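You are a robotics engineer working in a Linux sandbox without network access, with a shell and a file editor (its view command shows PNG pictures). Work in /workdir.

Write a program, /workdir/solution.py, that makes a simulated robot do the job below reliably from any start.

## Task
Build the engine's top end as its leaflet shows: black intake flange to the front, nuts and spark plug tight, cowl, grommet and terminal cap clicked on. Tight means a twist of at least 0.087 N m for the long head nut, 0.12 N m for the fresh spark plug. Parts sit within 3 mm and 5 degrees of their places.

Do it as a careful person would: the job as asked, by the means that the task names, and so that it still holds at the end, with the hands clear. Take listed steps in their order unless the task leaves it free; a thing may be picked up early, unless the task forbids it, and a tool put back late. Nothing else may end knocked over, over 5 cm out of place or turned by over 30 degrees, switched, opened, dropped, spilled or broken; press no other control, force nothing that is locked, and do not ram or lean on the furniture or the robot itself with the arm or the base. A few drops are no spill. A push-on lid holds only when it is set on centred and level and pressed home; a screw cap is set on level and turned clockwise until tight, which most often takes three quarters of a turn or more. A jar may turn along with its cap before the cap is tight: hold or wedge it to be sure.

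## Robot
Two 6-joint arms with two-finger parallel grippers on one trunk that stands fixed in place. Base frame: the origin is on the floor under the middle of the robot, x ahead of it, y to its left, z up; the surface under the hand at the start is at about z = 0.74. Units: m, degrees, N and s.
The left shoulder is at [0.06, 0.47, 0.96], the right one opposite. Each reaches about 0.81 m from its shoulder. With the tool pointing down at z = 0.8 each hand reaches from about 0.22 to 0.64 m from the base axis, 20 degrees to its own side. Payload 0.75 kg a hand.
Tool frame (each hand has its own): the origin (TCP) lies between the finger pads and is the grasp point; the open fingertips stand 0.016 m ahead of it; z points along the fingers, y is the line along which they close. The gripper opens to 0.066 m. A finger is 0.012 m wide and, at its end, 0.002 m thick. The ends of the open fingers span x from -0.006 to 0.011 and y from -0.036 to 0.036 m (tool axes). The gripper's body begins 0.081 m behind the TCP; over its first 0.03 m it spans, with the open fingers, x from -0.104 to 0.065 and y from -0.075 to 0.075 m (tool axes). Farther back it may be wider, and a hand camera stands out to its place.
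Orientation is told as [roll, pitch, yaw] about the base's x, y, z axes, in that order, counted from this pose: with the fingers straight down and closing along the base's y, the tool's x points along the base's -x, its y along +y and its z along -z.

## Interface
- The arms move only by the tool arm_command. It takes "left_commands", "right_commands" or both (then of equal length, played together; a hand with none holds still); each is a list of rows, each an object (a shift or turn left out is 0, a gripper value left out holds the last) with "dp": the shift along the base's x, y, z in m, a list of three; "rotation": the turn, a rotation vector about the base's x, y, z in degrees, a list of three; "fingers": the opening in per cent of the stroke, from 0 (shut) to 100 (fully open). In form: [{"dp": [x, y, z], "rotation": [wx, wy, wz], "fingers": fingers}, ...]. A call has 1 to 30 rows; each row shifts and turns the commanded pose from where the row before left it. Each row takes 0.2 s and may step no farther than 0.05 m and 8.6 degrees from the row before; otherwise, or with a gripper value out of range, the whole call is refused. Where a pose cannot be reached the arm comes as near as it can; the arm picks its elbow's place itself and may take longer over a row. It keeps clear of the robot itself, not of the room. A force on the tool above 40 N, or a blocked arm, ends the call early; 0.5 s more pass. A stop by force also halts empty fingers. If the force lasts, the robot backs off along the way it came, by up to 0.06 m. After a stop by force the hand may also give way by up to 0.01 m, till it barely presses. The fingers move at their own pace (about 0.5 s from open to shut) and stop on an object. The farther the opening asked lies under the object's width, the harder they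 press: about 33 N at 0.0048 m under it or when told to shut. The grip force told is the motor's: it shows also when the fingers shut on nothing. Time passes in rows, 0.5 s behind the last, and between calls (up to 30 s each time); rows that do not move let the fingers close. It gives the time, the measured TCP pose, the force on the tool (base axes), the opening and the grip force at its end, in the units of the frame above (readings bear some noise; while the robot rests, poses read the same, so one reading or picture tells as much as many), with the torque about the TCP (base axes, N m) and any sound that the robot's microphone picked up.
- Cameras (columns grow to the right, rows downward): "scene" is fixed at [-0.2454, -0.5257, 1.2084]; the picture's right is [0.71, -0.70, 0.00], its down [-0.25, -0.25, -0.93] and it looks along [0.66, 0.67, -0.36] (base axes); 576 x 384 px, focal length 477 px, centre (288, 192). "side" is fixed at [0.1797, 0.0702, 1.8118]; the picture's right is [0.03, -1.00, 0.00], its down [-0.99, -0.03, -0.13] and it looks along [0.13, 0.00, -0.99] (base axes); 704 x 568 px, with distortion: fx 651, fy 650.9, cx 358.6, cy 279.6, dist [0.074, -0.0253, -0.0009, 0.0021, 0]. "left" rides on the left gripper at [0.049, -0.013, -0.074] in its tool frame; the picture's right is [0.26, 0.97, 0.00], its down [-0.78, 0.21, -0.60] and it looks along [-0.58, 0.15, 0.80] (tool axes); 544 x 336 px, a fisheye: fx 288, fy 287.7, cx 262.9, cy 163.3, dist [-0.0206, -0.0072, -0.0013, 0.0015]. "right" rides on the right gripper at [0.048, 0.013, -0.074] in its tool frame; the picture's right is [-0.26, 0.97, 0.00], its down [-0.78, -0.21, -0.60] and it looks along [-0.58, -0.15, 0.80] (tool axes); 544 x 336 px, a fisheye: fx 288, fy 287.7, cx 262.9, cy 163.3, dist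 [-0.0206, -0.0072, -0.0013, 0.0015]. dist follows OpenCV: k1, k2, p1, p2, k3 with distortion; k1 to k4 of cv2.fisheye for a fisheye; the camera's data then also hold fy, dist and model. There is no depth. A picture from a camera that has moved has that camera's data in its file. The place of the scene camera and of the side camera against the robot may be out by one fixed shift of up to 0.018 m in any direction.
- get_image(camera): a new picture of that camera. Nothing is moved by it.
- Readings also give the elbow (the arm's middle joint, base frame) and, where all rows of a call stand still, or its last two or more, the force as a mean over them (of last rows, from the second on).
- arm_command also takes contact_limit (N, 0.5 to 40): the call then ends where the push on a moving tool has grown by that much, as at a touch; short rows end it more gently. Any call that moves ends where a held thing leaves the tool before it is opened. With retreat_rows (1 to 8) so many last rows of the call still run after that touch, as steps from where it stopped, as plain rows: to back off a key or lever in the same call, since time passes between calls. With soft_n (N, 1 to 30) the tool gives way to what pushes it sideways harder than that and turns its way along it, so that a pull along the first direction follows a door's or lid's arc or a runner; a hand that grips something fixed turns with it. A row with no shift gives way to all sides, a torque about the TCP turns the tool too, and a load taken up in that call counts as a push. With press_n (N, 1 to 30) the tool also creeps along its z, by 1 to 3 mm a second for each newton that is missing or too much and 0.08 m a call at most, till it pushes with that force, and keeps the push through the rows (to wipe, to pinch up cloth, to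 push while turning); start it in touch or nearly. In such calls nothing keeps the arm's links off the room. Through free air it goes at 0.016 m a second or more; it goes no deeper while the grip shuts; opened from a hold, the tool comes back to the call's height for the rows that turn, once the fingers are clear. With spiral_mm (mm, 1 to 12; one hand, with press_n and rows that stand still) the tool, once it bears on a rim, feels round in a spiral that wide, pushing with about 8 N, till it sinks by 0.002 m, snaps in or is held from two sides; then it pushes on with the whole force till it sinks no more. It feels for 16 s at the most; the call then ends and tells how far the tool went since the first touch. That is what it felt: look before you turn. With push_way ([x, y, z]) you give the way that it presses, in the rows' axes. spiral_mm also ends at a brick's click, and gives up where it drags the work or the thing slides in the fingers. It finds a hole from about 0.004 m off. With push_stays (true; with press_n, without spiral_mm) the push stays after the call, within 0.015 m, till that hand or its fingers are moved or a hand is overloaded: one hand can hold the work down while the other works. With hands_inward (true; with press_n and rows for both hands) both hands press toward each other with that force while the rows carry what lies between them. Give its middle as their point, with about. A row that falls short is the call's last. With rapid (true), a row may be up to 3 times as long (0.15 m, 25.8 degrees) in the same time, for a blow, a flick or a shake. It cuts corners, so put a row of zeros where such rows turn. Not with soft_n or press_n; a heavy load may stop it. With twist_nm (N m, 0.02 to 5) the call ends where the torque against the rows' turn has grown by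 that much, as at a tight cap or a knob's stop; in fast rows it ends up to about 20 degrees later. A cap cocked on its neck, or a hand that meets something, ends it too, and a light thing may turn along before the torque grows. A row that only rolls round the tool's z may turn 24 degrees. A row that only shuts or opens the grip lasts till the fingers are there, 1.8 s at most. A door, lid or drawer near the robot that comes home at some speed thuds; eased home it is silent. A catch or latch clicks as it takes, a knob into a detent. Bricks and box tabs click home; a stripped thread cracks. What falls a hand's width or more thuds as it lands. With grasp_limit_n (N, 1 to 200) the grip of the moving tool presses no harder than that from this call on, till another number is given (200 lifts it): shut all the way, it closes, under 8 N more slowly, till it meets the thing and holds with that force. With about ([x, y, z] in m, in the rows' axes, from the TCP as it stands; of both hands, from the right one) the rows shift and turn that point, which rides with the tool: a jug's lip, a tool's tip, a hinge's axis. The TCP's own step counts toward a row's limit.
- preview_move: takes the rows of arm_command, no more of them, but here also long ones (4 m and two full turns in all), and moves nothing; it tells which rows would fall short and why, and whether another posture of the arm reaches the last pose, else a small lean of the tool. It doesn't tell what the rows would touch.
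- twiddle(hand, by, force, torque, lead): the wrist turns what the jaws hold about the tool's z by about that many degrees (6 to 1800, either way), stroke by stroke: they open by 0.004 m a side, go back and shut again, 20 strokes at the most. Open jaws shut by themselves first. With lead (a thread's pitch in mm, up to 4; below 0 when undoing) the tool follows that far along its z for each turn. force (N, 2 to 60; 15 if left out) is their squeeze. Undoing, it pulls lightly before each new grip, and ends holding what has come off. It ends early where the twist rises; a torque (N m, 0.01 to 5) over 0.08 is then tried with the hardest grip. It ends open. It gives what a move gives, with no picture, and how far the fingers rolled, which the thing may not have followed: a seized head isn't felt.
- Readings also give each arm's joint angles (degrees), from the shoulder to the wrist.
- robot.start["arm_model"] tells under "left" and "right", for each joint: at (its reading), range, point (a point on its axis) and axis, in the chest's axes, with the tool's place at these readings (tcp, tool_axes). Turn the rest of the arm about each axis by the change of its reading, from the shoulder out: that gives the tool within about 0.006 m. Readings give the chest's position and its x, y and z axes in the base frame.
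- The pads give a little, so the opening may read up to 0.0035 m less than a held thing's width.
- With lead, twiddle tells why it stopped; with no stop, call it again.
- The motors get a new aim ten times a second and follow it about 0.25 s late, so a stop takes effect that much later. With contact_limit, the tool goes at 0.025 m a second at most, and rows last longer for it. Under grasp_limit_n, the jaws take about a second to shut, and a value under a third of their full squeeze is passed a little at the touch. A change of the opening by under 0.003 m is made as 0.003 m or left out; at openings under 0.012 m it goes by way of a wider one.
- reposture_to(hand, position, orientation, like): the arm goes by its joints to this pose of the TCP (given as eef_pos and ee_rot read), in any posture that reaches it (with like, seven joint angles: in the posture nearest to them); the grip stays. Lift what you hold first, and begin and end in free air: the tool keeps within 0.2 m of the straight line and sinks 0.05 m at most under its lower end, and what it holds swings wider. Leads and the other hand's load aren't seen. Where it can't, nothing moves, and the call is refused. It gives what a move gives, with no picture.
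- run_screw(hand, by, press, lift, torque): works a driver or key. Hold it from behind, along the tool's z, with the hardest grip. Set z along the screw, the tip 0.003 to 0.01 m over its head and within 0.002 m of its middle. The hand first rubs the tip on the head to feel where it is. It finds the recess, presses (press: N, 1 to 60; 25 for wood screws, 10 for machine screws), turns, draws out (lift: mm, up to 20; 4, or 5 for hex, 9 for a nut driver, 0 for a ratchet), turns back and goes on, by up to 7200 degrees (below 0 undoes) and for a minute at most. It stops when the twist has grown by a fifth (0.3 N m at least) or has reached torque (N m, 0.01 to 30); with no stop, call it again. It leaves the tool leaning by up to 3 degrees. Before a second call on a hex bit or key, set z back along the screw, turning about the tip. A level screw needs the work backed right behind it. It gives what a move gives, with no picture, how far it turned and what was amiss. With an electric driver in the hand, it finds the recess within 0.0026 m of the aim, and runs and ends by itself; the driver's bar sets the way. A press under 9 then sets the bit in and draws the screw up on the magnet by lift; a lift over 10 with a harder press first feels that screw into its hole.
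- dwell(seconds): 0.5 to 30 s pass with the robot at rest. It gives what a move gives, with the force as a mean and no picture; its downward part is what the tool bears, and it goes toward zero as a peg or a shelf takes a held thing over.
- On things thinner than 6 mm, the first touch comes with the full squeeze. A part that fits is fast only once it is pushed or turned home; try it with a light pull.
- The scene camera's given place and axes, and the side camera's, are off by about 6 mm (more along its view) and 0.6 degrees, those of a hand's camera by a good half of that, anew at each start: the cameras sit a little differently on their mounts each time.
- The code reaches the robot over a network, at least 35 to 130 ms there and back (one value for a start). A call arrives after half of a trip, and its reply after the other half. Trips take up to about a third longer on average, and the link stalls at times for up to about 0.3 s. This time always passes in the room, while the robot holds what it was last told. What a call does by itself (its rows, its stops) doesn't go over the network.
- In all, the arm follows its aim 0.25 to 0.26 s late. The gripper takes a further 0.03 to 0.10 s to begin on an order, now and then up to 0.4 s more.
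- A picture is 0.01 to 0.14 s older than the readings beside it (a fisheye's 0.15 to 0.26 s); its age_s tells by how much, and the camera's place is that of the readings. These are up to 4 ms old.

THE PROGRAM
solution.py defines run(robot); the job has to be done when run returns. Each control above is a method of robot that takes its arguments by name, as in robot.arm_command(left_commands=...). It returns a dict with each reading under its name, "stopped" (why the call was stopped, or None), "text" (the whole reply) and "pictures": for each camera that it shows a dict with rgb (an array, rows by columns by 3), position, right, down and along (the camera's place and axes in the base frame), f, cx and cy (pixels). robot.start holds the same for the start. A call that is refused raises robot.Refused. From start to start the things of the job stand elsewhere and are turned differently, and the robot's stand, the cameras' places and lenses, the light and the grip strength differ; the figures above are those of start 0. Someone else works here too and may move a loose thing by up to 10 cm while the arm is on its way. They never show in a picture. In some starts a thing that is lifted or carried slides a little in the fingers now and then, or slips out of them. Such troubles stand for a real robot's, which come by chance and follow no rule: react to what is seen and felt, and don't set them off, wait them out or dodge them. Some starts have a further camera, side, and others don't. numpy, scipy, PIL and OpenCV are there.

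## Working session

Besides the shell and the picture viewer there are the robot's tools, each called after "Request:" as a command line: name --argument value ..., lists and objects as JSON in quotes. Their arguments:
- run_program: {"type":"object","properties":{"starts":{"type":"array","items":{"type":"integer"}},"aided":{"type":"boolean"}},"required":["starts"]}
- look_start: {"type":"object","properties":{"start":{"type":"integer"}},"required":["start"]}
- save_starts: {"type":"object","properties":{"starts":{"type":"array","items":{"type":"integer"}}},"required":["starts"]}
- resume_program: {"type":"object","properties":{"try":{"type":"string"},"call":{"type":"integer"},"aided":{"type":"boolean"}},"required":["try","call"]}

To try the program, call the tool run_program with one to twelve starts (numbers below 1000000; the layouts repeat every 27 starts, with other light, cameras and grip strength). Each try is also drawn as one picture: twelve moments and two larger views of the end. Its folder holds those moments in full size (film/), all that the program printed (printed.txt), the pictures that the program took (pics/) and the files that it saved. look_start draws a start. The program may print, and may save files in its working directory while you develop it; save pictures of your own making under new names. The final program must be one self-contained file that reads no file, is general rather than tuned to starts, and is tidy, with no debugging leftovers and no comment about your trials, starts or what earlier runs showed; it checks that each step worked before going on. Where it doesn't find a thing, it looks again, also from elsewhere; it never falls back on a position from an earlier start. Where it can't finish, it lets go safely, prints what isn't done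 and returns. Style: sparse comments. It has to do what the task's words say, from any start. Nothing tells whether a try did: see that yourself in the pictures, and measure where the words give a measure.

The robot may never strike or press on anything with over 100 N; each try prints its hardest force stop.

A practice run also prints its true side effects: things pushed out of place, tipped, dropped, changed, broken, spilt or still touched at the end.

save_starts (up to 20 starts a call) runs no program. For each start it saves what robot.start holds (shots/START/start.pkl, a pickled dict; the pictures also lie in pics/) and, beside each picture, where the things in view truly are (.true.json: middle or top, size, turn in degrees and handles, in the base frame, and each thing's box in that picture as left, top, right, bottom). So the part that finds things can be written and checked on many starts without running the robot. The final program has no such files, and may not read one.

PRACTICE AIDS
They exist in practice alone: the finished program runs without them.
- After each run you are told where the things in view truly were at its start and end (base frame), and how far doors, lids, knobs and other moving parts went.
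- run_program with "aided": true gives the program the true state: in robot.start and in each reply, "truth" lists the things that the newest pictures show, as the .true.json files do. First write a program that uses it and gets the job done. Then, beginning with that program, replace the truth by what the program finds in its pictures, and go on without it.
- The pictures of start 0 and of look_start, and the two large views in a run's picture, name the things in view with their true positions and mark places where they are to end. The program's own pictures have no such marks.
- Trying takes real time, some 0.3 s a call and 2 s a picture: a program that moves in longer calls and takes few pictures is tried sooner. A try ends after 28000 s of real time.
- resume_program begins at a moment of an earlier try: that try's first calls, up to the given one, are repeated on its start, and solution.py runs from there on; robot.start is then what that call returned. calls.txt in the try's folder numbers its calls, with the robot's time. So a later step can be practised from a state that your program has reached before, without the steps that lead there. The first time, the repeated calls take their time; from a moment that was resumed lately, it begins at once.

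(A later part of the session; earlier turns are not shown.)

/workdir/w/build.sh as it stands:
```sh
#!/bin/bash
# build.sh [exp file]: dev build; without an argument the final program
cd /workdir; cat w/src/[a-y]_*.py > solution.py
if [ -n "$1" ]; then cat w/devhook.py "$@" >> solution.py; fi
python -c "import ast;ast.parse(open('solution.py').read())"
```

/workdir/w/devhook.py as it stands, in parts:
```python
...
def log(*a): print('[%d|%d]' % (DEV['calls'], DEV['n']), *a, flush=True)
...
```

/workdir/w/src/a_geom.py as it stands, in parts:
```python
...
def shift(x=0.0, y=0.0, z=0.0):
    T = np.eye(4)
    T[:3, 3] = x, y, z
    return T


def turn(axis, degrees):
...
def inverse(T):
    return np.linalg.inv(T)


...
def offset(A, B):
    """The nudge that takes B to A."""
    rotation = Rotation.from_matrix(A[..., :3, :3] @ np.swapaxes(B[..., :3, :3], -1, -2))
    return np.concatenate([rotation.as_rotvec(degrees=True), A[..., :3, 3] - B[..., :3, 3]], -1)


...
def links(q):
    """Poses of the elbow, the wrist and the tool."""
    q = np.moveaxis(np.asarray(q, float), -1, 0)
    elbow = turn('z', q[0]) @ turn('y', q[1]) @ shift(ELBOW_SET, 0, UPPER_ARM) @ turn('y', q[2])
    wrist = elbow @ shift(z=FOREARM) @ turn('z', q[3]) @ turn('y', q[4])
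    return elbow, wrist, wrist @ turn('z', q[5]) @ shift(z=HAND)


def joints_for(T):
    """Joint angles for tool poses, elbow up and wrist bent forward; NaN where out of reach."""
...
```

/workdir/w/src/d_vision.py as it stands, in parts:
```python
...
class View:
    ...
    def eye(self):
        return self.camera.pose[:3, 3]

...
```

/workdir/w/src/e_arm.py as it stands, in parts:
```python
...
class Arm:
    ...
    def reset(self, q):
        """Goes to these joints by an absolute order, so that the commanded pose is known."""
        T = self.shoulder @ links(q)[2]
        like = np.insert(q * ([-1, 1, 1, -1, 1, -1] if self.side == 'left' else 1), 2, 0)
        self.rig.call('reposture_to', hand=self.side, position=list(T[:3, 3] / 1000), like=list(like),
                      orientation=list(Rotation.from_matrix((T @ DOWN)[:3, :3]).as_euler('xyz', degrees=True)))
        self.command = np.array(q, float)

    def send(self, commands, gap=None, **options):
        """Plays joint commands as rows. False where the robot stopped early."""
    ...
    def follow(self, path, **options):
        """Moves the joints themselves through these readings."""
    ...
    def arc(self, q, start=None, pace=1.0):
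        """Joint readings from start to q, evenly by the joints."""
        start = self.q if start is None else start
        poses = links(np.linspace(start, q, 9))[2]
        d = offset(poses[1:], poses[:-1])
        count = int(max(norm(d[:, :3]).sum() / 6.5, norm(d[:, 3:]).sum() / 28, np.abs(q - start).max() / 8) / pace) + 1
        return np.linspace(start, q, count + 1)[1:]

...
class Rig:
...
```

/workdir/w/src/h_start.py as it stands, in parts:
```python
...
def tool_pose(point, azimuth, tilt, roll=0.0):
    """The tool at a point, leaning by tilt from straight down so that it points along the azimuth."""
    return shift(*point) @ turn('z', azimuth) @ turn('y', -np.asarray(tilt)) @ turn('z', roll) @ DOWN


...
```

```bash
cd /workdir; python - <<'E'
import pickle,numpy as np
np.set_printoptions(precision=2,suppress=True,linewidth=200,formatter={'float':lambda x:'%5.2f'%x})
for h in ('left','right'):
    L=pickle.load(open('runs/011_start0/%s.pkl'%h,'rb')); print(h,L[0][1]); pc=L[0][2]
    for tag,q,c,e,x,qt in L:
        print('%-6s dcmd'%tag,c-pc,'q-qt',q-qt,'e',e[3:],'vis',x[3:] if x.any() else ''); pc=c
E
```

```text
left [-48.11 27.69 81.21 -3.99 39.49 -3.08]
dwell  dcmd [ 0.00  0.00  0.00  0.00  0.00  0.00] q-qt [-0.00  0.04  0.06 -0.06 -0.37  0.13] e [ 0.40 -0.72 -0.16] vis [-0.83  0.28 -0.14]
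dwell  dcmd [ 0.00  0.00  0.00  0.00  0.00  0.00] q-qt [ 0.01  0.05  0.04 -0.07 -0.36  0.14] e [ 0.50 -0.72 -0.16] vis [-0.93  0.27 -0.16]
dwell  dcmd [ 0.00  0.00  0.00  0.00  0.00  0.00] q-qt [ 0.01  0.05  0.04 -0.07 -0.36  0.14] e [ 0.50 -0.72 -0.16] vis 
dwell  dcmd [ 0.00  0.00  0.00  0.00  0.00  0.00] q-qt [ 0.01  0.05  0.04 -0.07 -0.36  0.14] e [ 0.50 -0.72 -0.16] vis 
zero   dcmd [ 0.00  0.00  0.00  0.00  0.00  0.00] q-qt [ 0.01  0.05  0.04 -0.07 -0.36  0.14] e [ 0.50 -0.72 -0.16] vis [-0.95  0.28 -0.14]
zero   dcmd [ 0.00  0.00  0.00  0.00  0.00  0.00] q-qt [ 0.01  0.05  0.04 -0.07 -0.36  0.14] e [ 0.50 -0.72 -0.16] vis [-0.95  0.30 -0.13]
zero   dcmd [ 0.00  0.00  0.00  0.00  0.00  0.00] q-qt [ 0.01  0.05  0.04 -0.07 -0.36  0.14] e [ 0.50 -0.72 -0.16] vis 
zero   dcmd [ 0.00  0.00  0.00  0.00  0.00  0.00] q-qt [ 0.01  0.05  0.04 -0.07 -0.36  0.14] e [ 0.50 -0.72 -0.16] vis 
settle dcmd [ 0.35 -1.82  0.99  0.00  0.40  0.38] q-qt [-0.11  0.24 -0.22  0.05  0.32 -0.03] e [-0.80 -0.59 -1.54] vis 
settle dcmd [ 0.09 -0.19  0.09 -0.46 -0.40  0.00] q-qt [ 0.04 -0.06  0.14 -0.18 -0.34  0.17] e [ 0.31 -0.31  0.30] vis [-1.05  0.50 -0.66]
settle dcmd [-0.31  1.83 -0.89  0.36  0.27 -0.20] q-qt [ 0.03  0.02  0.19 -0.04 -0.27  0.04] e [ 0.13  0.21 -0.97] vis 
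settle dcmd [ 0.00  0.00 -0.07  0.02  0.11 -0.02] q-qt [ 0.03  0.03  0.20 -0.04 -0.29  0.05] e [ 0.13  0.21 -1.07] vis [-0.91  0.41 -0.22]
settle dcmd [ 0.00  0.00 -0.16  0.03  0.23 -0.04] q-qt [-0.01  0.09 -0.09  0.01 -0.06 -0.04] e [ 0.35 -0.46 -0.17] vis 
settle dcmd [ 0.00 -1.80  1.06  0.00  0.03  0.00] q-qt [ 0.01 -0.02  0.10  0.19  0.27 -0.12] e [-0.47  1.31 -0.91] vis [-0.30 -0.03 -0.31]
settle dcmd [-0.17  2.03 -1.47 -0.23 -0.29 -0.19] q-qt [-0.06 -0.02  0.12 -0.00 -0.30 -0.15] e [-0.23 -0.63 -0.12] vis 
settle dcmd [ 0.32  0.00 -0.05  0.00  0.39  0.26] q-qt [-0.02  0.20 -0.24 -0.20  0.14 -0.00] e [-0.11 -0.86 -0.64] vis [-0.82  0.47 -0.11]
settle dcmd [ 0.00 -1.79  1.03  0.34 -0.27  0.00] q-qt [-0.01 -0.08  0.29  0.47 -0.24 -0.06] e [ 0.35  1.09 -0.74] vis 
settle dcmd [ 0.00  1.80 -0.94 -0.33  0.21  0.00] q-qt [ 0.09 -0.07  0.22 -0.15 -0.20  0.42] e [ 0.18  0.69 -0.43] vis [-1.06  0.62 -0.44]
settle dcmd [-0.29  0.06 -0.09  0.15  0.16 -0.20] q-qt [-0.01  0.20 -0.02  0.07 -0.02  0.15] e [ 0.11  0.03 -1.79] vis 
settle dcmd [ 0.00 -1.82  0.00 -0.09  0.00 -0.06] q-qt [-0.06  0.12 -0.16 -0.02  0.16 -0.01] e [-0.38 -0.55 -0.41] vis [-0.92  0.62 -1.19]
settle dcmd [ 0.46 -0.64  1.55 -0.12 -0.31  0.33] q-qt [-0.09 -0.07 -0.03  0.17  0.13 -0.33] e [-0.48 -0.17  0.71] vis 
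settle dcmd [ 0.03  1.78  0.00 -0.07 -0.05  0.13] q-qt [ 0.02 -0.01  0.57  0.17 -0.43 -0.23] e [-0.44  1.48 -2.99] vis [-0.55  0.10  0.19]
settle dcmd [ 0.00  0.00 -0.91 -0.14  0.34  0.09] q-qt [ 0.05  0.13 -0.04 -0.36  0.22  0.07] e [-0.64  0.16 -1.36] vis 
settle dcmd [-0.33 -1.76  0.92  0.25 -0.17 -0.32] q-qt [ 0.01 -0.17  0.32 -0.09 -0.13 -0.05] e [-0.73  0.70 -0.23] vis [-0.40  0.02 -0.81]
settle dcmd [ 0.00  1.76 -0.90  0.04  0.08  0.29] q-qt [-0.13 -0.16  0.39  0.01 -0.28  0.12] e [-1.53 -0.12 -0.52] vis 
settle dcmd [ 0.32  0.13 -0.16  0.00  0.11 -0.27] q-qt [-0.09  0.23 -0.39  0.15  0.40 -0.18] e [-0.07 -0.73 -0.39] vis [-0.90  0.69 -0.25]
settle dcmd [ 0.00  0.00  1.10 -0.08 -0.52  0.11] q-qt [ 0.06  0.03  0.15  0.18 -0.35 -0.17] e [ 0.94  0.42 -0.69] vis 
settle dcmd [-0.41  0.00 -0.78 -0.07 -0.02  0.07] q-qt [-0.11 -0.03  0.12  0.29 -0.03 -0.08] e [-0.60  0.07 -0.46] vis [-0.66  0.95 -0.44]
settle dcmd [ 0.40  0.00 -0.10 -0.11  0.00  0.03] q-qt [ 0.06 -0.04 -0.04 -0.03 -0.20 -0.10] e [ 0.93 -0.27  1.07] vis 
settle dcmd [-0.36  0.12  0.81  0.00  0.01  0.08] q-qt [-0.04 -0.00  0.16  0.00 -0.22  0.13] e [-0.36 -0.16 -0.71] vis [ 0.17  0.48  0.91]
settle dcmd [ 0.00  0.00 -0.79  0.00  0.17 -0.33] q-qt [-0.07  0.10 -0.26 -0.43  0.37  0.21] e [-1.26 -1.17  0.13] vis 
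settle dcmd [ 0.34 -1.73  0.73  0.32 -0.03 -0.09] q-qt [ 0.07  0.04 -0.10 -0.15  0.16 -0.12] e [ 0.25  0.30 -0.03] vis [-1.58 -0.35 -0.29]
settle dcmd [ 0.13  1.94  0.25  0.00 -0.48  0.60] q-qt [-0.07 -0.15  0.47  0.45 -0.26 -0.41] e [-0.68  1.19 -1.11] vis 
settle dcmd [ 0.06  0.12 -0.66 -0.44 -0.06  0.16] q-qt [ 0.03  0.17  0.20 -0.21 -0.21  0.27] e [-0.37  0.20 -2.61] vis [-0.92  1.65 -0.49]
settle dcmd [ 0.00 -1.87 -0.08  0.37  0.08 -0.48] q-qt [ 0.08  0.13 -0.12  0.18  0.13 -0.26] e [ 1.01  0.74 -0.75] vis 
settle dcmd [-0.35 -0.11  0.55 -0.29  0.08  0.37] q-qt [-0.09  0.01 -0.14  0.33  0.19 -0.18] e [-0.06 -0.16  0.47] vis [-0.12  0.81 -0.32]
settle dcmd [ 0.34  0.00  0.11 -0.13 -0.08  0.07] q-qt [ 0.10 -0.04 -0.06 -0.37  0.06  0.45] e [ 0.24  0.02  0.76] vis 
settle dcmd [-0.30  1.92  0.02  0.35 -0.02 -0.34] q-qt [ 0.13  0.26 -0.10 -0.28  0.10  0.39] e [ 0.55  0.44 -2.11] vis [-0.89  0.28  0.90]
right [53.76 38.84 62.24 -2.71 48.02  1.01]
dwell  dcmd [ 0.00  0.00  0.00  0.00  0.00  0.00] q-qt [-0.14  0.05  0.07 -0.06 -0.15  0.04] e [ 1.47 -0.94 -0.83] vis [ 0.09 -0.42 -0.60]
dwell  dcmd [ 0.00  0.00  0.00  0.00  0.00  0.00] q-qt [-0.14  0.05  0.07 -0.06 -0.15  0.04] e [ 1.47 -0.94 -0.83] vis [ 0.07 -0.44 -0.59]
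dwell  dcmd [ 0.00  0.00  0.00  0.00  0.00  0.00] q-qt [-0.15  0.07  0.05 -0.06 -0.14  0.03] e [ 1.57 -0.94 -0.83] vis 
dwell  dcmd [ 0.00  0.00  0.00  0.00  0.00  0.00] q-qt [-0.15  0.07  0.05 -0.06 -0.14  0.03] e [ 1.57 -0.94 -0.83] vis 
zero   dcmd [ 0.00  0.00  0.00  0.00  0.00  0.00] q-qt [-0.15  0.07  0.05 -0.06 -0.14  0.03] e [ 1.57 -0.94 -0.83] vis [ 0.02 -0.38 -0.62]
zero   dcmd [ 0.00  0.00  0.00  0.00  0.00  0.00] q-qt [-0.15  0.07  0.05 -0.06 -0.14  0.03] e [ 1.57 -0.94 -0.83] vis [-0.07 -0.34 -0.60]
zero   dcmd [ 0.00  0.00  0.00  0.00  0.00  0.00] q-qt [-0.15  0.07  0.05 -0.06 -0.14  0.03] e [ 1.57 -0.94 -0.83] vis 
zero   dcmd [ 0.00  0.00  0.00  0.00  0.00  0.00] q-qt [-0.15  0.07  0.05 -0.06 -0.14  0.03] e [ 1.57 -0.94 -0.83] vis 
settle dcmd [ 0.06  0.26 -0.59  0.00  0.73  0.08] q-qt [-0.06  0.25 -0.38 -0.29  0.31  0.14] e [ 1.41 -0.53 -0.67] vis 
settle dcmd [ 0.02 -1.80  0.80  0.32 -0.40 -0.20] q-qt [-0.09  0.33 -0.51  0.00  0.25 -0.24] e [ 1.42  0.28 -0.54] vis [-0.14 -0.69 -0.36]
settle dcmd [ 0.07 -0.13  0.20  0.00 -0.10  0.14] q-qt [ 0.06  0.31 -0.45 -0.04  0.22 -0.00] e [ 0.12  1.08 -0.65] vis 
settle dcmd [-0.31 -0.25  0.18  0.00 -0.18  0.00] q-qt [ 0.09 -0.22  0.30 -0.07 -0.40  0.07] e [-0.51  0.57  1.03] vis [ 0.11 -0.54 -0.07]
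settle dcmd [-0.07  2.07 -1.03 -0.00  0.55 -0.05] q-qt [-0.03 -0.08  0.11  0.01 -0.15  0.08] e [ 0.25 -0.12  0.35] vis 
settle dcmd [ 0.00  0.03 -0.05  0.00  0.06 -0.07] q-qt [-0.03 -0.08  0.11  0.01 -0.15  0.08] e [ 0.25 -0.12  0.35] vis [-0.24 -0.52 -0.28]
settle dcmd [-0.10 -2.36  1.54  0.07 -0.69 -0.21] q-qt [-0.12  0.06 -0.24  0.34  0.05 -0.22] e [ 0.77  0.37  0.94] vis 
settle dcmd [ 0.35 -0.02  0.10 -0.36 -0.04  0.18] q-qt [-0.03  0.03 -0.17 -0.19  0.12  0.12] e [ 0.86 -0.26  0.68] vis [ 0.21 -0.90 -0.14]
settle dcmd [ 0.00  0.00  0.07  0.22 -0.05 -0.10] q-qt [ 0.05  0.01 -0.15 -0.31  0.11  0.18] e [ 0.37  0.03  0.67] vis 
settle dcmd [-0.30  0.00  0.12  0.12 -0.09 -0.07] q-qt [ 0.02 -0.03  0.14 -0.30 -0.04  0.16] e [ 0.18 -0.67 -0.63] vis [-0.22 -0.41 -0.22]
settle dcmd [ 0.00  0.00 -1.33  0.24  0.76 -0.13] q-qt [-0.03 -0.10 -0.69  0.50  0.55 -0.34] e [-0.18  1.51  4.86] vis 
settle dcmd [ 0.00  2.10  1.27 -0.51 -0.74  0.25] q-qt [-0.03  0.30  0.24 -0.01 -0.27 -0.08] e [ 0.09 -0.47 -4.49] vis [-0.21 -0.48  0.10]
settle dcmd [ 0.55  0.24 -2.10 -0.16  1.20  0.34] q-qt [ 0.08  0.33 -0.46 -0.36  0.31  0.13] e [ 0.44  0.51 -1.06] vis 
settle dcmd [-0.33 -2.00  0.97  0.31 -0.43 -0.14] q-qt [-0.08  0.13 -0.18  0.40  0.03 -0.33] e [ 0.16  0.57 -0.17] vis [-0.54 -0.18 -1.37]
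settle dcmd [ 0.30 -0.05  0.07 -0.16  0.00  0.09] q-qt [-0.09 -0.09  0.04  0.08  0.03 -0.22] e [ 0.56 -0.65  0.69] vis 
settle dcmd [ 0.08  1.92  0.00 -0.03  0.00  0.09] q-qt [-0.03 -0.07  0.52  0.02 -0.47 -0.11] e [-0.09 -0.68 -2.02] vis [ 0.14 -0.77 -0.15]
settle dcmd [ 0.00  0.06 -0.86  0.00  0.31  0.04] q-qt [ 0.07  0.17 -0.02 -0.10  0.15  0.12] e [-0.65 -0.06 -1.92] vis 
settle dcmd [-0.34 -1.94  0.00  0.03 -0.32 -0.09] q-qt [ 0.11  0.06 -0.27 -0.19  0.00  0.13] e [ 0.08  1.22  1.25] vis [-0.34 -0.79 -1.76]
settle dcmd [-0.10 -0.07  1.45  0.08 -0.55 -0.12] q-qt [ 0.00 -0.26  0.23 -0.16 -0.18  0.22] e [ 0.16 -0.39  1.56] vis 
settle dcmd [ 0.00  1.90 -0.84  0.13  0.26 -0.09] q-qt [-0.08 -0.24  0.42  0.23 -0.31 -0.19] e [-0.13 -0.67  0.21] vis [ 0.07 -0.40  0.16]
settle dcmd [ 0.44  0.19 -0.17 -0.24  0.12  0.24] q-qt [-0.00  0.16 -0.31  0.13  0.23 -0.17] e [ 0.02  0.54  0.01] vis 
settle dcmd [ 0.00 -1.98  0.92 -0.05 -0.31  0.13] q-qt [ 0.01  0.11 -0.24  0.13  0.21 -0.15] e [-0.18  0.44  0.11] vis [-0.04 -0.38 -0.67]
settle dcmd [ 0.00 -0.04  0.09 -0.10 -0.17  0.12] q-qt [ 0.03 -0.19  0.44  0.02 -0.46  0.05] e [-0.41  0.01 -0.12] vis 
settle dcmd [ 0.00  1.96 -0.89  0.00  0.39 -0.41] q-qt [ 0.05  0.05 -0.08 -0.24  0.02  0.22] e [ 0.25  0.10 -0.04] vis [-0.22 -0.32  0.43]
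settle dcmd [-0.49  0.42 -0.23  0.33 -0.39 -0.15] q-qt [-0.04  0.33 -0.50 -0.11  0.24 -0.20] e [ 1.24  0.37 -0.57] vis 
settle dcmd [ 0.45 -1.87  0.68  0.04 -0.10  0.48] q-qt [-0.10  0.35 -0.45  0.39  0.18 -0.32] e [ 0.65  0.81 -1.01] vis [-0.22 -0.24 -0.50]
settle dcmd [ 0.04 -0.28  0.18 -0.35 -0.07  0.13] q-qt [-0.04 -0.16 -0.01  0.27 -0.25 -0.09] e [ 0.30  0.89  2.25] vis 
settle dcmd [ 0.00  2.02  0.00 -0.11  0.37  0.03] q-qt [-0.01 -0.21  0.34  0.05 -0.04  0.16] e [-0.64 -0.90  0.05] vis [-0.00  0.16 -0.13]
settle dcmd [ 0.00  0.08 -0.66 -0.02  0.02 -0.56] q-qt [ 0.03  0.16 -0.09 -0.16  0.30 -0.11] e [-0.28 -0.61 -1.67] vis 
settle dcmd [ 0.00 -2.04  0.67  0.33 -0.28  0.50] q-qt [ 0.02 -0.25  0.35  0.03 -0.32 -0.13] e [-0.40 -0.02  0.93] vis [-0.07 -0.75 -1.81]
```

```bash
cd /workdir/w; cat > x2.py <<'E'
def park(arm):
    s=1 if arm.side=='left' else -1
    return joints_for(inverse(arm.shoulder)@tool_pose((330,s*330,1040),-s*25,3))
def run(robot):
    rig=Rig(robot); out={}
    for arm in rig.arms: arm.reset(park(arm))
    for arm in rig.arms:
        s=1 if arm.side=='left' else -1
        T=inverse(arm.shoulder)@tool_pose((490,s*0,960),-s*48,35); q0=joints_for(T); arm.follow(arm.arc(q0))
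        def P(): return offset(links(arm.q)[2],T)
        def loc(L):
            L=np.array(L); R=turn('z',q0[0])[:3,:3]; return np.c_[L[:,3:]@R,L[:,:3]@R]
        J=np.eye(6)
        for name,n,rows in (('j1 1row',1,1),('j1 4rows',1,4),('j1 12rows',1,12)):
            arm.follow([q0-J[1]*2]); arm.follow(np.linspace(q0-J[1]*2,q0,3)[1:]); c=arm.command.copy(); A=[];B=[]
            for i in range(7):
                arm.send(np.linspace(c,c-J[1]*3,3)[1:]); arm.send(np.linspace(c-J[1]*3,c-J[1]*.7,3)[1:]); A.append(P())
                arm.send(np.linspace(c-J[1]*.7,c,rows+1)[1:]); B.append(P())
            A,B=loc(A),loc(B); log(arm.side,name,'hover sd',A.std(0),'step mean',(B-A).mean(0),'sd',(B-A).std(0)); out[arm.side,name]=A,B
        for name,rows in (('line 2',2),('line 8',8)):
            A=[];B=[]
            for i in range(7):
                Z=lambda zs:joints_for(np.array([shift(z=z)@T for z in zs]))
                arm.follow(Z([10,20])); arm.follow(Z([15,10,7])); A.append(P()); arm.follow(Z(np.linspace(7,0,rows+1)[1:])); B.append(P())
            A,B=loc(A),loc(B); log(arm.side,name,'hover',A.mean(0),A.std(0),'end',B.mean(0),B.std(0),'step sd',(B-A).std(0)); out[arm.side,name]=A,B
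        c=arm.command.copy(); A=[]
        for i in range(16): arm.send([c+J[0]*.04*i]); A.append(P())
        log('j0 sweep'); print(loc(A).T)
        c=arm.command.copy(); A=[]
        for i in range(16): arm.send([c+J[1]*.1*i]); A.append(P())
        log('j1 sweep'); print(loc(A).T)
        arm.follow(arm.arc(park(arm)))
E
./build.sh w/x2.py
```

```text
(no output)
```

Request:
run_program --starts '[0]' --aided true

```text
start 0: the program ran to its end; ended at 348 s after 292 calls; force stops 0; side effects: none; picture: runs/012_start0/film.png
truly, at the start (base frame, m): base gasket middle [0.305, 0.3, 0.756], turned -90.0 degrees; cylinder barrel middle [0.309, 0.404, 0.764], turned -166.0 degrees; copper head gasket middle [0.304, 0.21, 0.756], turned -88.0 degrees; cylinder head middle [0.531, 0.213, 0.754], turned 114.0 degrees; head washer middle [0.281, -0.141, 0.747], turned -85.0 degrees; head washer middle [0.285, -0.173, 0.756], turned -90.0 degrees; head washer middle [0.284, -0.205, 0.747], turned -88.0 degrees; head washer middle [0.285, -0.251, 0.751], turned -88.0 degrees; long head nut middle [0.427, -0.07, 0.748], turned -81.0 degrees; long head nut middle [0.264, -0.065, 0.748], turned -127.0 degrees; long head nut middle [0.351, -0.142, 0.748], turned -102.0 degrees; long head nut middle [0.319, -0.155, 0.748], turned -92.0 degrees; fresh spark plug middle [0.415, -0.12, 0.767], turned -90.0 degrees; red cowl middle [0.45, -0.223, 0.761], turned 48.0 degrees; cowl grommet middle [0.507, -0.106, 0.747], turned -97.0 degrees; terminal cap middle [0.56, -0.138, 0.756], turned -68.0 degrees
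truly, at the end (base frame, m): base gasket middle [0.305, 0.3, 0.756], turned -90.0 degrees; cylinder barrel middle [0.309, 0.404, 0.764], turned -166.0 degrees; copper head gasket middle [0.304, 0.21, 0.756], turned -88.0 degrees; cylinder head middle [0.531, 0.213, 0.754], turned 114.0 degrees; head washer middle [0.281, -0.141, 0.747], turned -85.0 degrees; head washer middle [0.285, -0.173, 0.756], turned -90.0 degrees; head washer middle [0.284, -0.205, 0.747], turned -88.0 degrees; head washer middle [0.285, -0.251, 0.751], turned -88.0 degrees; long head nut middle [0.427, -0.07, 0.748], turned -81.0 degrees; long head nut middle [0.264, -0.065, 0.748], turned -127.0 degrees; long head nut middle [0.351, -0.142, 0.748], turned -102.0 degrees; long head nut middle [0.319, -0.155, 0.748], turned -92.0 degrees; fresh spark plug middle [0.415, -0.12, 0.767], turned -90.0 degrees; red cowl middle [0.45, -0.223, 0.761], turned 48.0 degrees; cowl grommet middle [0.507, -0.106, 0.747], turned -97.0 degrees; terminal cap middle [0.56, -0.138, 0.756], turned -68.0 degrees
   0.09   0.09   0.08   0.09   0.09   0.09   0.09   0.1    0.1    0.1    0.1    0.09]
 [  0.1    0.1    0.1   -0.     0.5    0.5    0.4    0.9    1.1    1.1    1.     1.6    1.8    1.8    1.7    1.4 ]
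 [  0.27   0.27   0.27   0.41   0.36   0.36   0.36   0.36   0.36   0.36   0.36   0.26   0.26   0.26   0.26   0.26]]
[171|0] right j1 1row hover sd [0.5  0.36 1.84 0.08 0.27 0.11] step mean [ 0.5  -0.08 -6.4  -0.01  0.46  0.  ] sd [0.3  0.19 1.46 0.   0.23 0.05]
[194|0] right j1 4rows hover sd [0.59 0.32 1.28 0.09 0.21 0.01] step mean [ 0.41 -0.09 -7.21 -0.01  0.53  0.  ] sd [0.55 0.15 2.02 0.   0.34 0.  ]
[217|0] right j1 12rows hover sd [0.4  0.21 2.32 0.06 0.24 0.03] step mean [ 0.17  0.02 -8.79 -0.01  0.74 -0.01] sd [0.62 0.12 2.76 0.03 0.41 0.02]
[238|0] right line 2 hover [-2.9   0.13  0.29  0.12  0.14  0.08] [0.43 0.59 0.48 0.13 0.12 0.14] end [-3.01  0.26 -6.99  0.13  0.12  0.09] [0.32 0.43 0.78 0.11 0.08 0.12] step sd [0.44 0.19 0.92 0.11 0.1  0.12]
[259|0] right line 8 hover [-3.86  0.53  0.19  0.12  0.13  0.11] [0.37 0.71 0.53 0.18 0.1  0.12] end [-4.01  0.2  -6.99  0.06  0.23  0.1 ] [0.77 0.84 1.58 0.1  0.18 0.12] step sd [0.73 0.98 1.68 0.21 0.26 0.1 ]
[275|0] j0 sweep
[[-4.62 -4.62 -4.62 -4.58 -5.03 -5.02 -5.02 -5.01 -5.01 -5.01 -4.92 -4.92 -4.9  -4.89 -5.19 -5.19]
 [-0.44 -0.44 -0.44  0.41  1.63  1.77  1.77  2.05  2.05  2.05  4.03  4.03  4.6   4.74  6.1   6.1 ]
 [-6.8  -6.8  -6.8  -8.2  -9.8  -9.8  -9.8  -9.8  -9.8  -9.8  -9.5  -9.5  -9.6  -9.6  -9.5  -9.5 ]
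 [-0.   -0.   -0.   -0.   -0.   -0.17 -0.17 -0.17 -0.17 -0.17 -0.17 -0.17 -0.09 -0.09 -0.09 -0.09]
 [ 0.1   0.1   0.1   0.2   0.3   0.3   0.3   0.3   0.3   0.3   0.3   0.3   0.3   0.3   0.3   0.3 ]
 [-0.1  -0.1  -0.1   0.    0.    0.29  0.29  0.29  0.29  0.29  0.39  0.39  0.34  0.44  0.34  0.44]]
[291|0] j1 sweep
[[ -5.19  -5.12  -5.12  -4.83  -4.75  -5.23  -5.92  -5.78  -5.5   -5.5   -5.5   -4.94  -6.14  -6.07  -5.79  -5.16]
 [  6.1    6.16   6.16   6.29   6.36   6.88   7.19   7.18   7.03   7.03   7.03   7.01   6.99   7.05   7.04   6.8 ]
 [ -9.5  -11.5  -11.8  -11.6  -12.6  -15.2  -17.9  -17.8  -19.   -19.5  -19.5  -19.9  -24.1  -25.8  -26.3  -25.9 ]
 [ -0.09  -0.09  -0.09  -0.25  -0.17  -0.01   0.06   0.06   0.06   0.06   0.06   0.07  -0.03  -0.03  -0.03  -0.03]
 [  0.3    0.5    0.5    0.4    0.5    0.8    1.2    1.2    1.2    1.3    1.2    1.1    1.7    1.9    1.9    1.7 ]
 [  0.44   0.34   0.34   0.63   0.69   0.7    0.66   0.66   0.66   0.66   0.66   0.66   0.6    0.6    0.6    0.6 ]]
```

```bash
cd /workdir; ls; ls w w/src; wc -l w/src/*; cat w/build.sh; cat w/src/a_geom.py w/src/b_solid.py
```

```text
pics
runs
shots
solution.py
start0
w
w:
a.png
b.png
base0.py
base1.py
base2.py
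build.sh
cal.pkl
cal2.pkl
dev.py
devhook.py
eng.pkl
f1.py
f2.py
fit0.py
g1.py
g2.py
g3.py
g4.py
g5.py
g6.py
kin.py
m.png
m1.png
m2.png
mask.pkl
mont.py
src
t1.py
t2.py
t3.py
t4.py
t5.py
t6.py
t7.py
t8.py
tr.py
x1.py
x2.py

w/src:
a_geom.py
b_solid.py
c_parts.py
d_vision.py
e_arm.py
h_start.py
  127 w/src/a_geom.py
  129 w/src/b_solid.py
   46 w/src/c_parts.py
  173 w/src/d_vision.py
  171 w/src/e_arm.py
  120 w/src/h_start.py
  766 total
#!/bin/bash
# build.sh [exp file]: dev build; without an argument the final program
cd /workdir; cat w/src/[a-y]_*.py > solution.py
if [ -n "$1" ]; then cat w/devhook.py "$@" >> solution.py; fi
python -c "import ast;ast.parse(open('solution.py').read())"
"""Builds the top end of a small engine with two arms and their hand cameras.

Lengths are in mm. The world frame stands on the table under the cylinder's axis, x toward the leaflet.
"""
import cv2
import numpy as np
from scipy.optimize import least_squares
from scipy.spatial.transform import Rotation


class Trouble(Exception):
    """A step did not go as it should."""


# ---------------------------------------------------------------- poses

def shift(x=0.0, y=0.0, z=0.0):
    T = np.eye(4)
    T[:3, 3] = x, y, z
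    return T


def turn(axis, degrees):
    a = np.radians(degrees)
    T = np.zeros(np.shape(a) + (4, 4)) + np.eye(4)
    i, j = {'x': (1, 2), 'y': (2, 0), 'z': (0, 1)}[axis]
    T[..., i, i] = T[..., j, j] = np.cos(a)
    T[..., j, i] = np.sin(a)
    T[..., i, j] = -np.sin(a)
    return T


def inverse(T):
    return np.linalg.inv(T)


def carry(T, points):
    return np.asarray(points) @ np.swapaxes(T[..., :3, :3], -1, -2) + (T[:3, 3] if T.ndim == 2 else T[..., None, :3, 3])


def nudged(T, d):
    """T turned about its own origin by d[:3] (degrees) and shifted by d[3:], both in the parent's axes."""
    out = T.copy()
    out[:3, :3] = cv2.Rodrigues(np.radians(np.array(d[:3], float)))[0] @ T[:3, :3]
    out[:3, 3] += d[3:]
    return out


def offset(A, B):
    """The nudge that takes B to A."""
    rotation = Rotation.from_matrix(A[..., :3, :3] @ np.swapaxes(B[..., :3, :3], -1, -2))
    return np.concatenate([rotation.as_rotvec(degrees=True), A[..., :3, 3] - B[..., :3, 3]], -1)


def norm(v):
    return np.linalg.norm(v, axis=-1)


def unit(v):
    return v / (norm(v)[..., None] + 1e-12)


def heading(v):
    return np.degrees(np.arctan2(v[..., 1], v[..., 0]))


def lean(T):
    """Angle between a pose's z and the upright."""
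    return np.degrees(np.arccos(np.clip(T[..., 2, 2], -1, 1)))


def wrapped(degrees, period=360.0):
    return (degrees + period / 2) % period - period / 2


DOWN = turn('y', 180)


# ---------------------------------------------------------------- arm geometry, from the shoulder

UPPER_ARM, ELBOW_SET, FOREARM, HAND = 300.0, 59.55, 300.0, 199.72
JOINT_LOW = np.array([-170, -95, 27, -165, 13, -168])
JOINT_HIGH = np.array([170, 66, 165, 165, 120, 168])


def links(q):
    """Poses of the elbow, the wrist and the tool."""
    q = np.moveaxis(np.asarray(q, float), -1, 0)
    elbow = turn('z', q[0]) @ turn('y', q[1]) @ shift(ELBOW_SET, 0, UPPER_ARM) @ turn('y', q[2])
    wrist = elbow @ shift(z=FOREARM) @ turn('z', q[3]) @ turn('y', q[4])
    return elbow, wrist, wrist @ turn('z', q[5]) @ shift(z=HAND)


def joints_for(T):
    """Joint angles for tool poses, elbow up and wrist bent forward; NaN where out of reach."""
    w = T[..., :3, 3] - HAND * T[..., :3, 2]
    upper, bend = np.hypot(UPPER_ARM, ELBOW_SET), np.arctan2(ELBOW_SET, UPPER_ARM)
    c = (norm(w) ** 2 - upper ** 2 - FOREARM ** 2) / (2 * upper * FOREARM)
    e = np.where(np.abs(c) < 1, np.arccos(np.clip(c, -1, 1)), np.nan)
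    q0 = heading(w)
    q1 = np.degrees(np.arctan2(norm(w[..., :2]), w[..., 2])
                    - np.arctan2(FOREARM * np.sin(e), upper + FOREARM * np.cos(e)) - bend)
    q2 = np.degrees(e + bend)
    M = turn('y', -q1 - q2) @ turn('z', -q0) @ T
    return np.stack([q0, q1, q2, heading(M[..., :2, 2]), lean(M),
                     np.degrees(np.arctan2(M[..., 2, 1], -M[..., 2, 0]))], -1)


def joint_margin(q):
    return np.nan_to_num(np.minimum(q - JOINT_LOW, JOINT_HIGH - q).min(-1), nan=-99.0)


def weight_torques(q):
    """Rough torque of the arm's own weight on each joint, N m."""
    q = np.asarray(q, float)
    elbow, wrist, tool = links(q)
    e, w = elbow[..., :3, 3], wrist[..., :3, 3]
    hand = (tool @ [-10, 0, -90, 1])[..., :3]
    masses = [(1, 0.8, 0.7 * e), (2, 0.75, 0.45 * e + 0.55 * w), (5, 0.75, hand)]
    joints = [(1, 0 * e, elbow[..., :3, 1]), (2, e, elbow[..., :3, 1]), (3, e, elbow[..., :3, 2]), (4, w, wrist[..., :3, 1])]
    out = np.zeros_like(q)
    for j, origin, axis in joints:
        for last, mass, centre in masses:
            if last >= j:
                arm = centre - origin
                out[..., j] += mass * 9.81e-3 * (arm[..., 0] * axis[..., 1] - arm[..., 1] * axis[..., 0])
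    return out


# ---------------------------------------------------------------- solids

def circle(radius, x=0.0, y=0.0, count=None):
    count = count or int(np.clip(4 * round(radius * 0.5 + 2), 12, 40))
    a = np.arange(count) * 2 * np.pi / count
    return np.c_[x + radius * np.cos(a), y + radius * np.sin(a)]


def polygon(across_flats, count):
    a = (np.arange(count) + 0.5) * 2 * np.pi / count + np.pi / 2
    return across_flats / 2 / np.cos(np.pi / count) * np.c_[np.cos(a), np.sin(a)]


def rectangle(length, width, radius=0.0, x=0.0, y=0.0):
    out = []
    for k, (sx, sy) in enumerate([(1, 1), (-1, 1), (-1, -1), (1, -1)]):
        a = np.radians(90 * k + np.linspace(0, 90, 5 if radius else 1))
        out.append(np.c_[x + sx * (length / 2 - radius) + radius * np.cos(a),
                         y + sy * (width / 2 - radius) + radius * np.sin(a)])
    return np.concatenate(out)


class Solid:
    """A convex outline drawn up from z0 to z1, with round holes.

    show picks the edges that a camera can rely on: t(op), b(ottom), s(ides), h(ole rims), c(reases).
    """

    def __init__(self, outline, z0, z1, top=None, holes=(), show='tbsh', place=np.eye(4), pitch=2.0):
        top = outline if top is None else top
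        low, high = np.c_[outline, np.full(len(outline), z0)], np.c_[top, np.full(len(top), z1)]
        side = unit(np.cross(np.roll(low + high, -1, 0) - low - high, high - low))
        up = np.tile([0.0, 0, 1], (len(low), 1))
        self.place, self.holes, self.z0, self.z1 = place, list(holes), z0, z1
        self.back = inverse(place)
        self.normals = np.r_[side, up[:1], -up[:1]]
        self.levels = np.r_[(side * low).sum(1), z1, -z0]
        self.corners = carry(place, np.r_[low, high])
        self.middle = np.r_[low, high].mean(0)
        self.radius = norm(np.r_[low, high] - self.middle).max()
        lines = []
        if 't' in show:
            lines.append((high, np.roll(high, -1, 0), up, side))
        if 'b' in show:
            lines.append((low, np.roll(low, -1, 0), -up, side))
        if 's' in show:
            lines.append((low, high, np.roll(side, 1, 0), side))
        for x, y, r in self.holes if 'h' in show else []:
            rim = circle(r, x, y)
            wall = unit(np.c_[[x, y] - (rim + np.roll(rim, -1, 0)) / 2, np.zeros(len(rim))])
            for z, face in (z1, 1.0), (z0, -1.0):
                ring = np.c_[rim, np.full(len(rim), z)]
                lines.append((ring, np.roll(ring, -1, 0), 0 * wall + [0, 0, face], wall))
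        self.edges = np.zeros((0, 13))
        for a, b, first, second in lines:
            count = np.maximum(1, np.round(norm(b - a) / pitch)).astype(int)
            i = np.repeat(np.arange(len(a)), count)
            t = np.concatenate([(np.arange(n) + 0.5) / n for n in count])[:, None]
            crease = ('c' in show) & ((first * second).sum(1) < 0.8)
            axes = [v[i] @ place[:3, :3].T for v in (unit(b - a), first, second)]
            self.edges = np.r_[self.edges, np.c_[carry(place, a[i] + t * (b - a)[i]), *axes, crease[i]]]

    def hides(self, points, eye, grow=-0.2):
        P, eye = carry(self.back, points), carry(self.back, eye)
        way = unit(eye - P)
        along = np.maximum(((self.middle - P) * way).sum(1), 0)
        near = np.flatnonzero(norm(P + along[:, None] * way - self.middle) < self.radius + max(grow, 0) * 2)
        hidden = np.zeros(len(P), bool)
        if len(near):
            P, way = P[near], way[near]
            rate = way @ self.normals.T + 1e-9
            t = (self.levels + grow - P @ self.normals.T) / rate
            enter = np.maximum(np.where(rate < 0, t, -1e9).max(1), 0)
            leave = np.minimum(np.where(rate > 0, t, 1e9).min(1), norm(eye - P))
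            hit = enter < leave
            for x, y, r in self.holes:
                ends = [norm((P + s[:, None] * way)[:, :2] - [x, y]) for s in (enter, np.maximum(leave, enter))]
                hit &= np.maximum(*ends) > r - grow
            hidden[near] = hit
        return hidden


def rod(radius, z0, z1, top_radius=None, x=0.0, y=0.0, **options):
    low = circle(radius, x, y)
    return Solid(low, z0, z1, circle(top_radius or radius, x, y, len(low)), **options)


class Shape:
    def __init__(self, *solids, margin=-0.2):
        self.solids, self.margin = solids, margin
        self.edges = np.concatenate([s.edges for s in solids])
        self.corners = np.concatenate([s.corners for s in solids])

    def facing(self, eye):
        """Which edge points lie on an outline, or on a crease that faces the eye."""
        look = eye - self.edges[:, :3]
        a, b = (look * self.edges[:, 6:9]).sum(1) > 0, (look * self.edges[:, 9:12]).sum(1) > 0
        return np.flatnonzero((a != b) | (a & (self.edges[:, 12] > 0)))

    def hides(self, points, eye):
        hidden = np.zeros(len(points), bool)
        for solid in self.solids:
            hidden |= solid.hides(points, eye, self.margin)
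        return hidden


class Wires(Shape):
    """Bare lines, each given by its ends and its number of points."""

    def __init__(self, lines):
        self.solids = ()
        self.edges = np.array([np.r_[a + (b - a) * (i + 0.5) / n, unit(b - a), 0, 0, 1, 0, 0, -1, 1]
                               for a, b, n in lines for i in range(n)])


class Frame:
    """A pose that pictures may refine, in a parent frame or in the world, and the shape that rides on it."""

    def __init__(self, local, shape=None, parent=None):
        self.local, self.shape, self.parent = local.copy(), shape, parent

    @property
    def pose(self):
        return self.local if self.parent is None else self.parent.pose @ self.local

    def chain(self):
        return [self] + (self.parent.chain() if self.parent else [])
```

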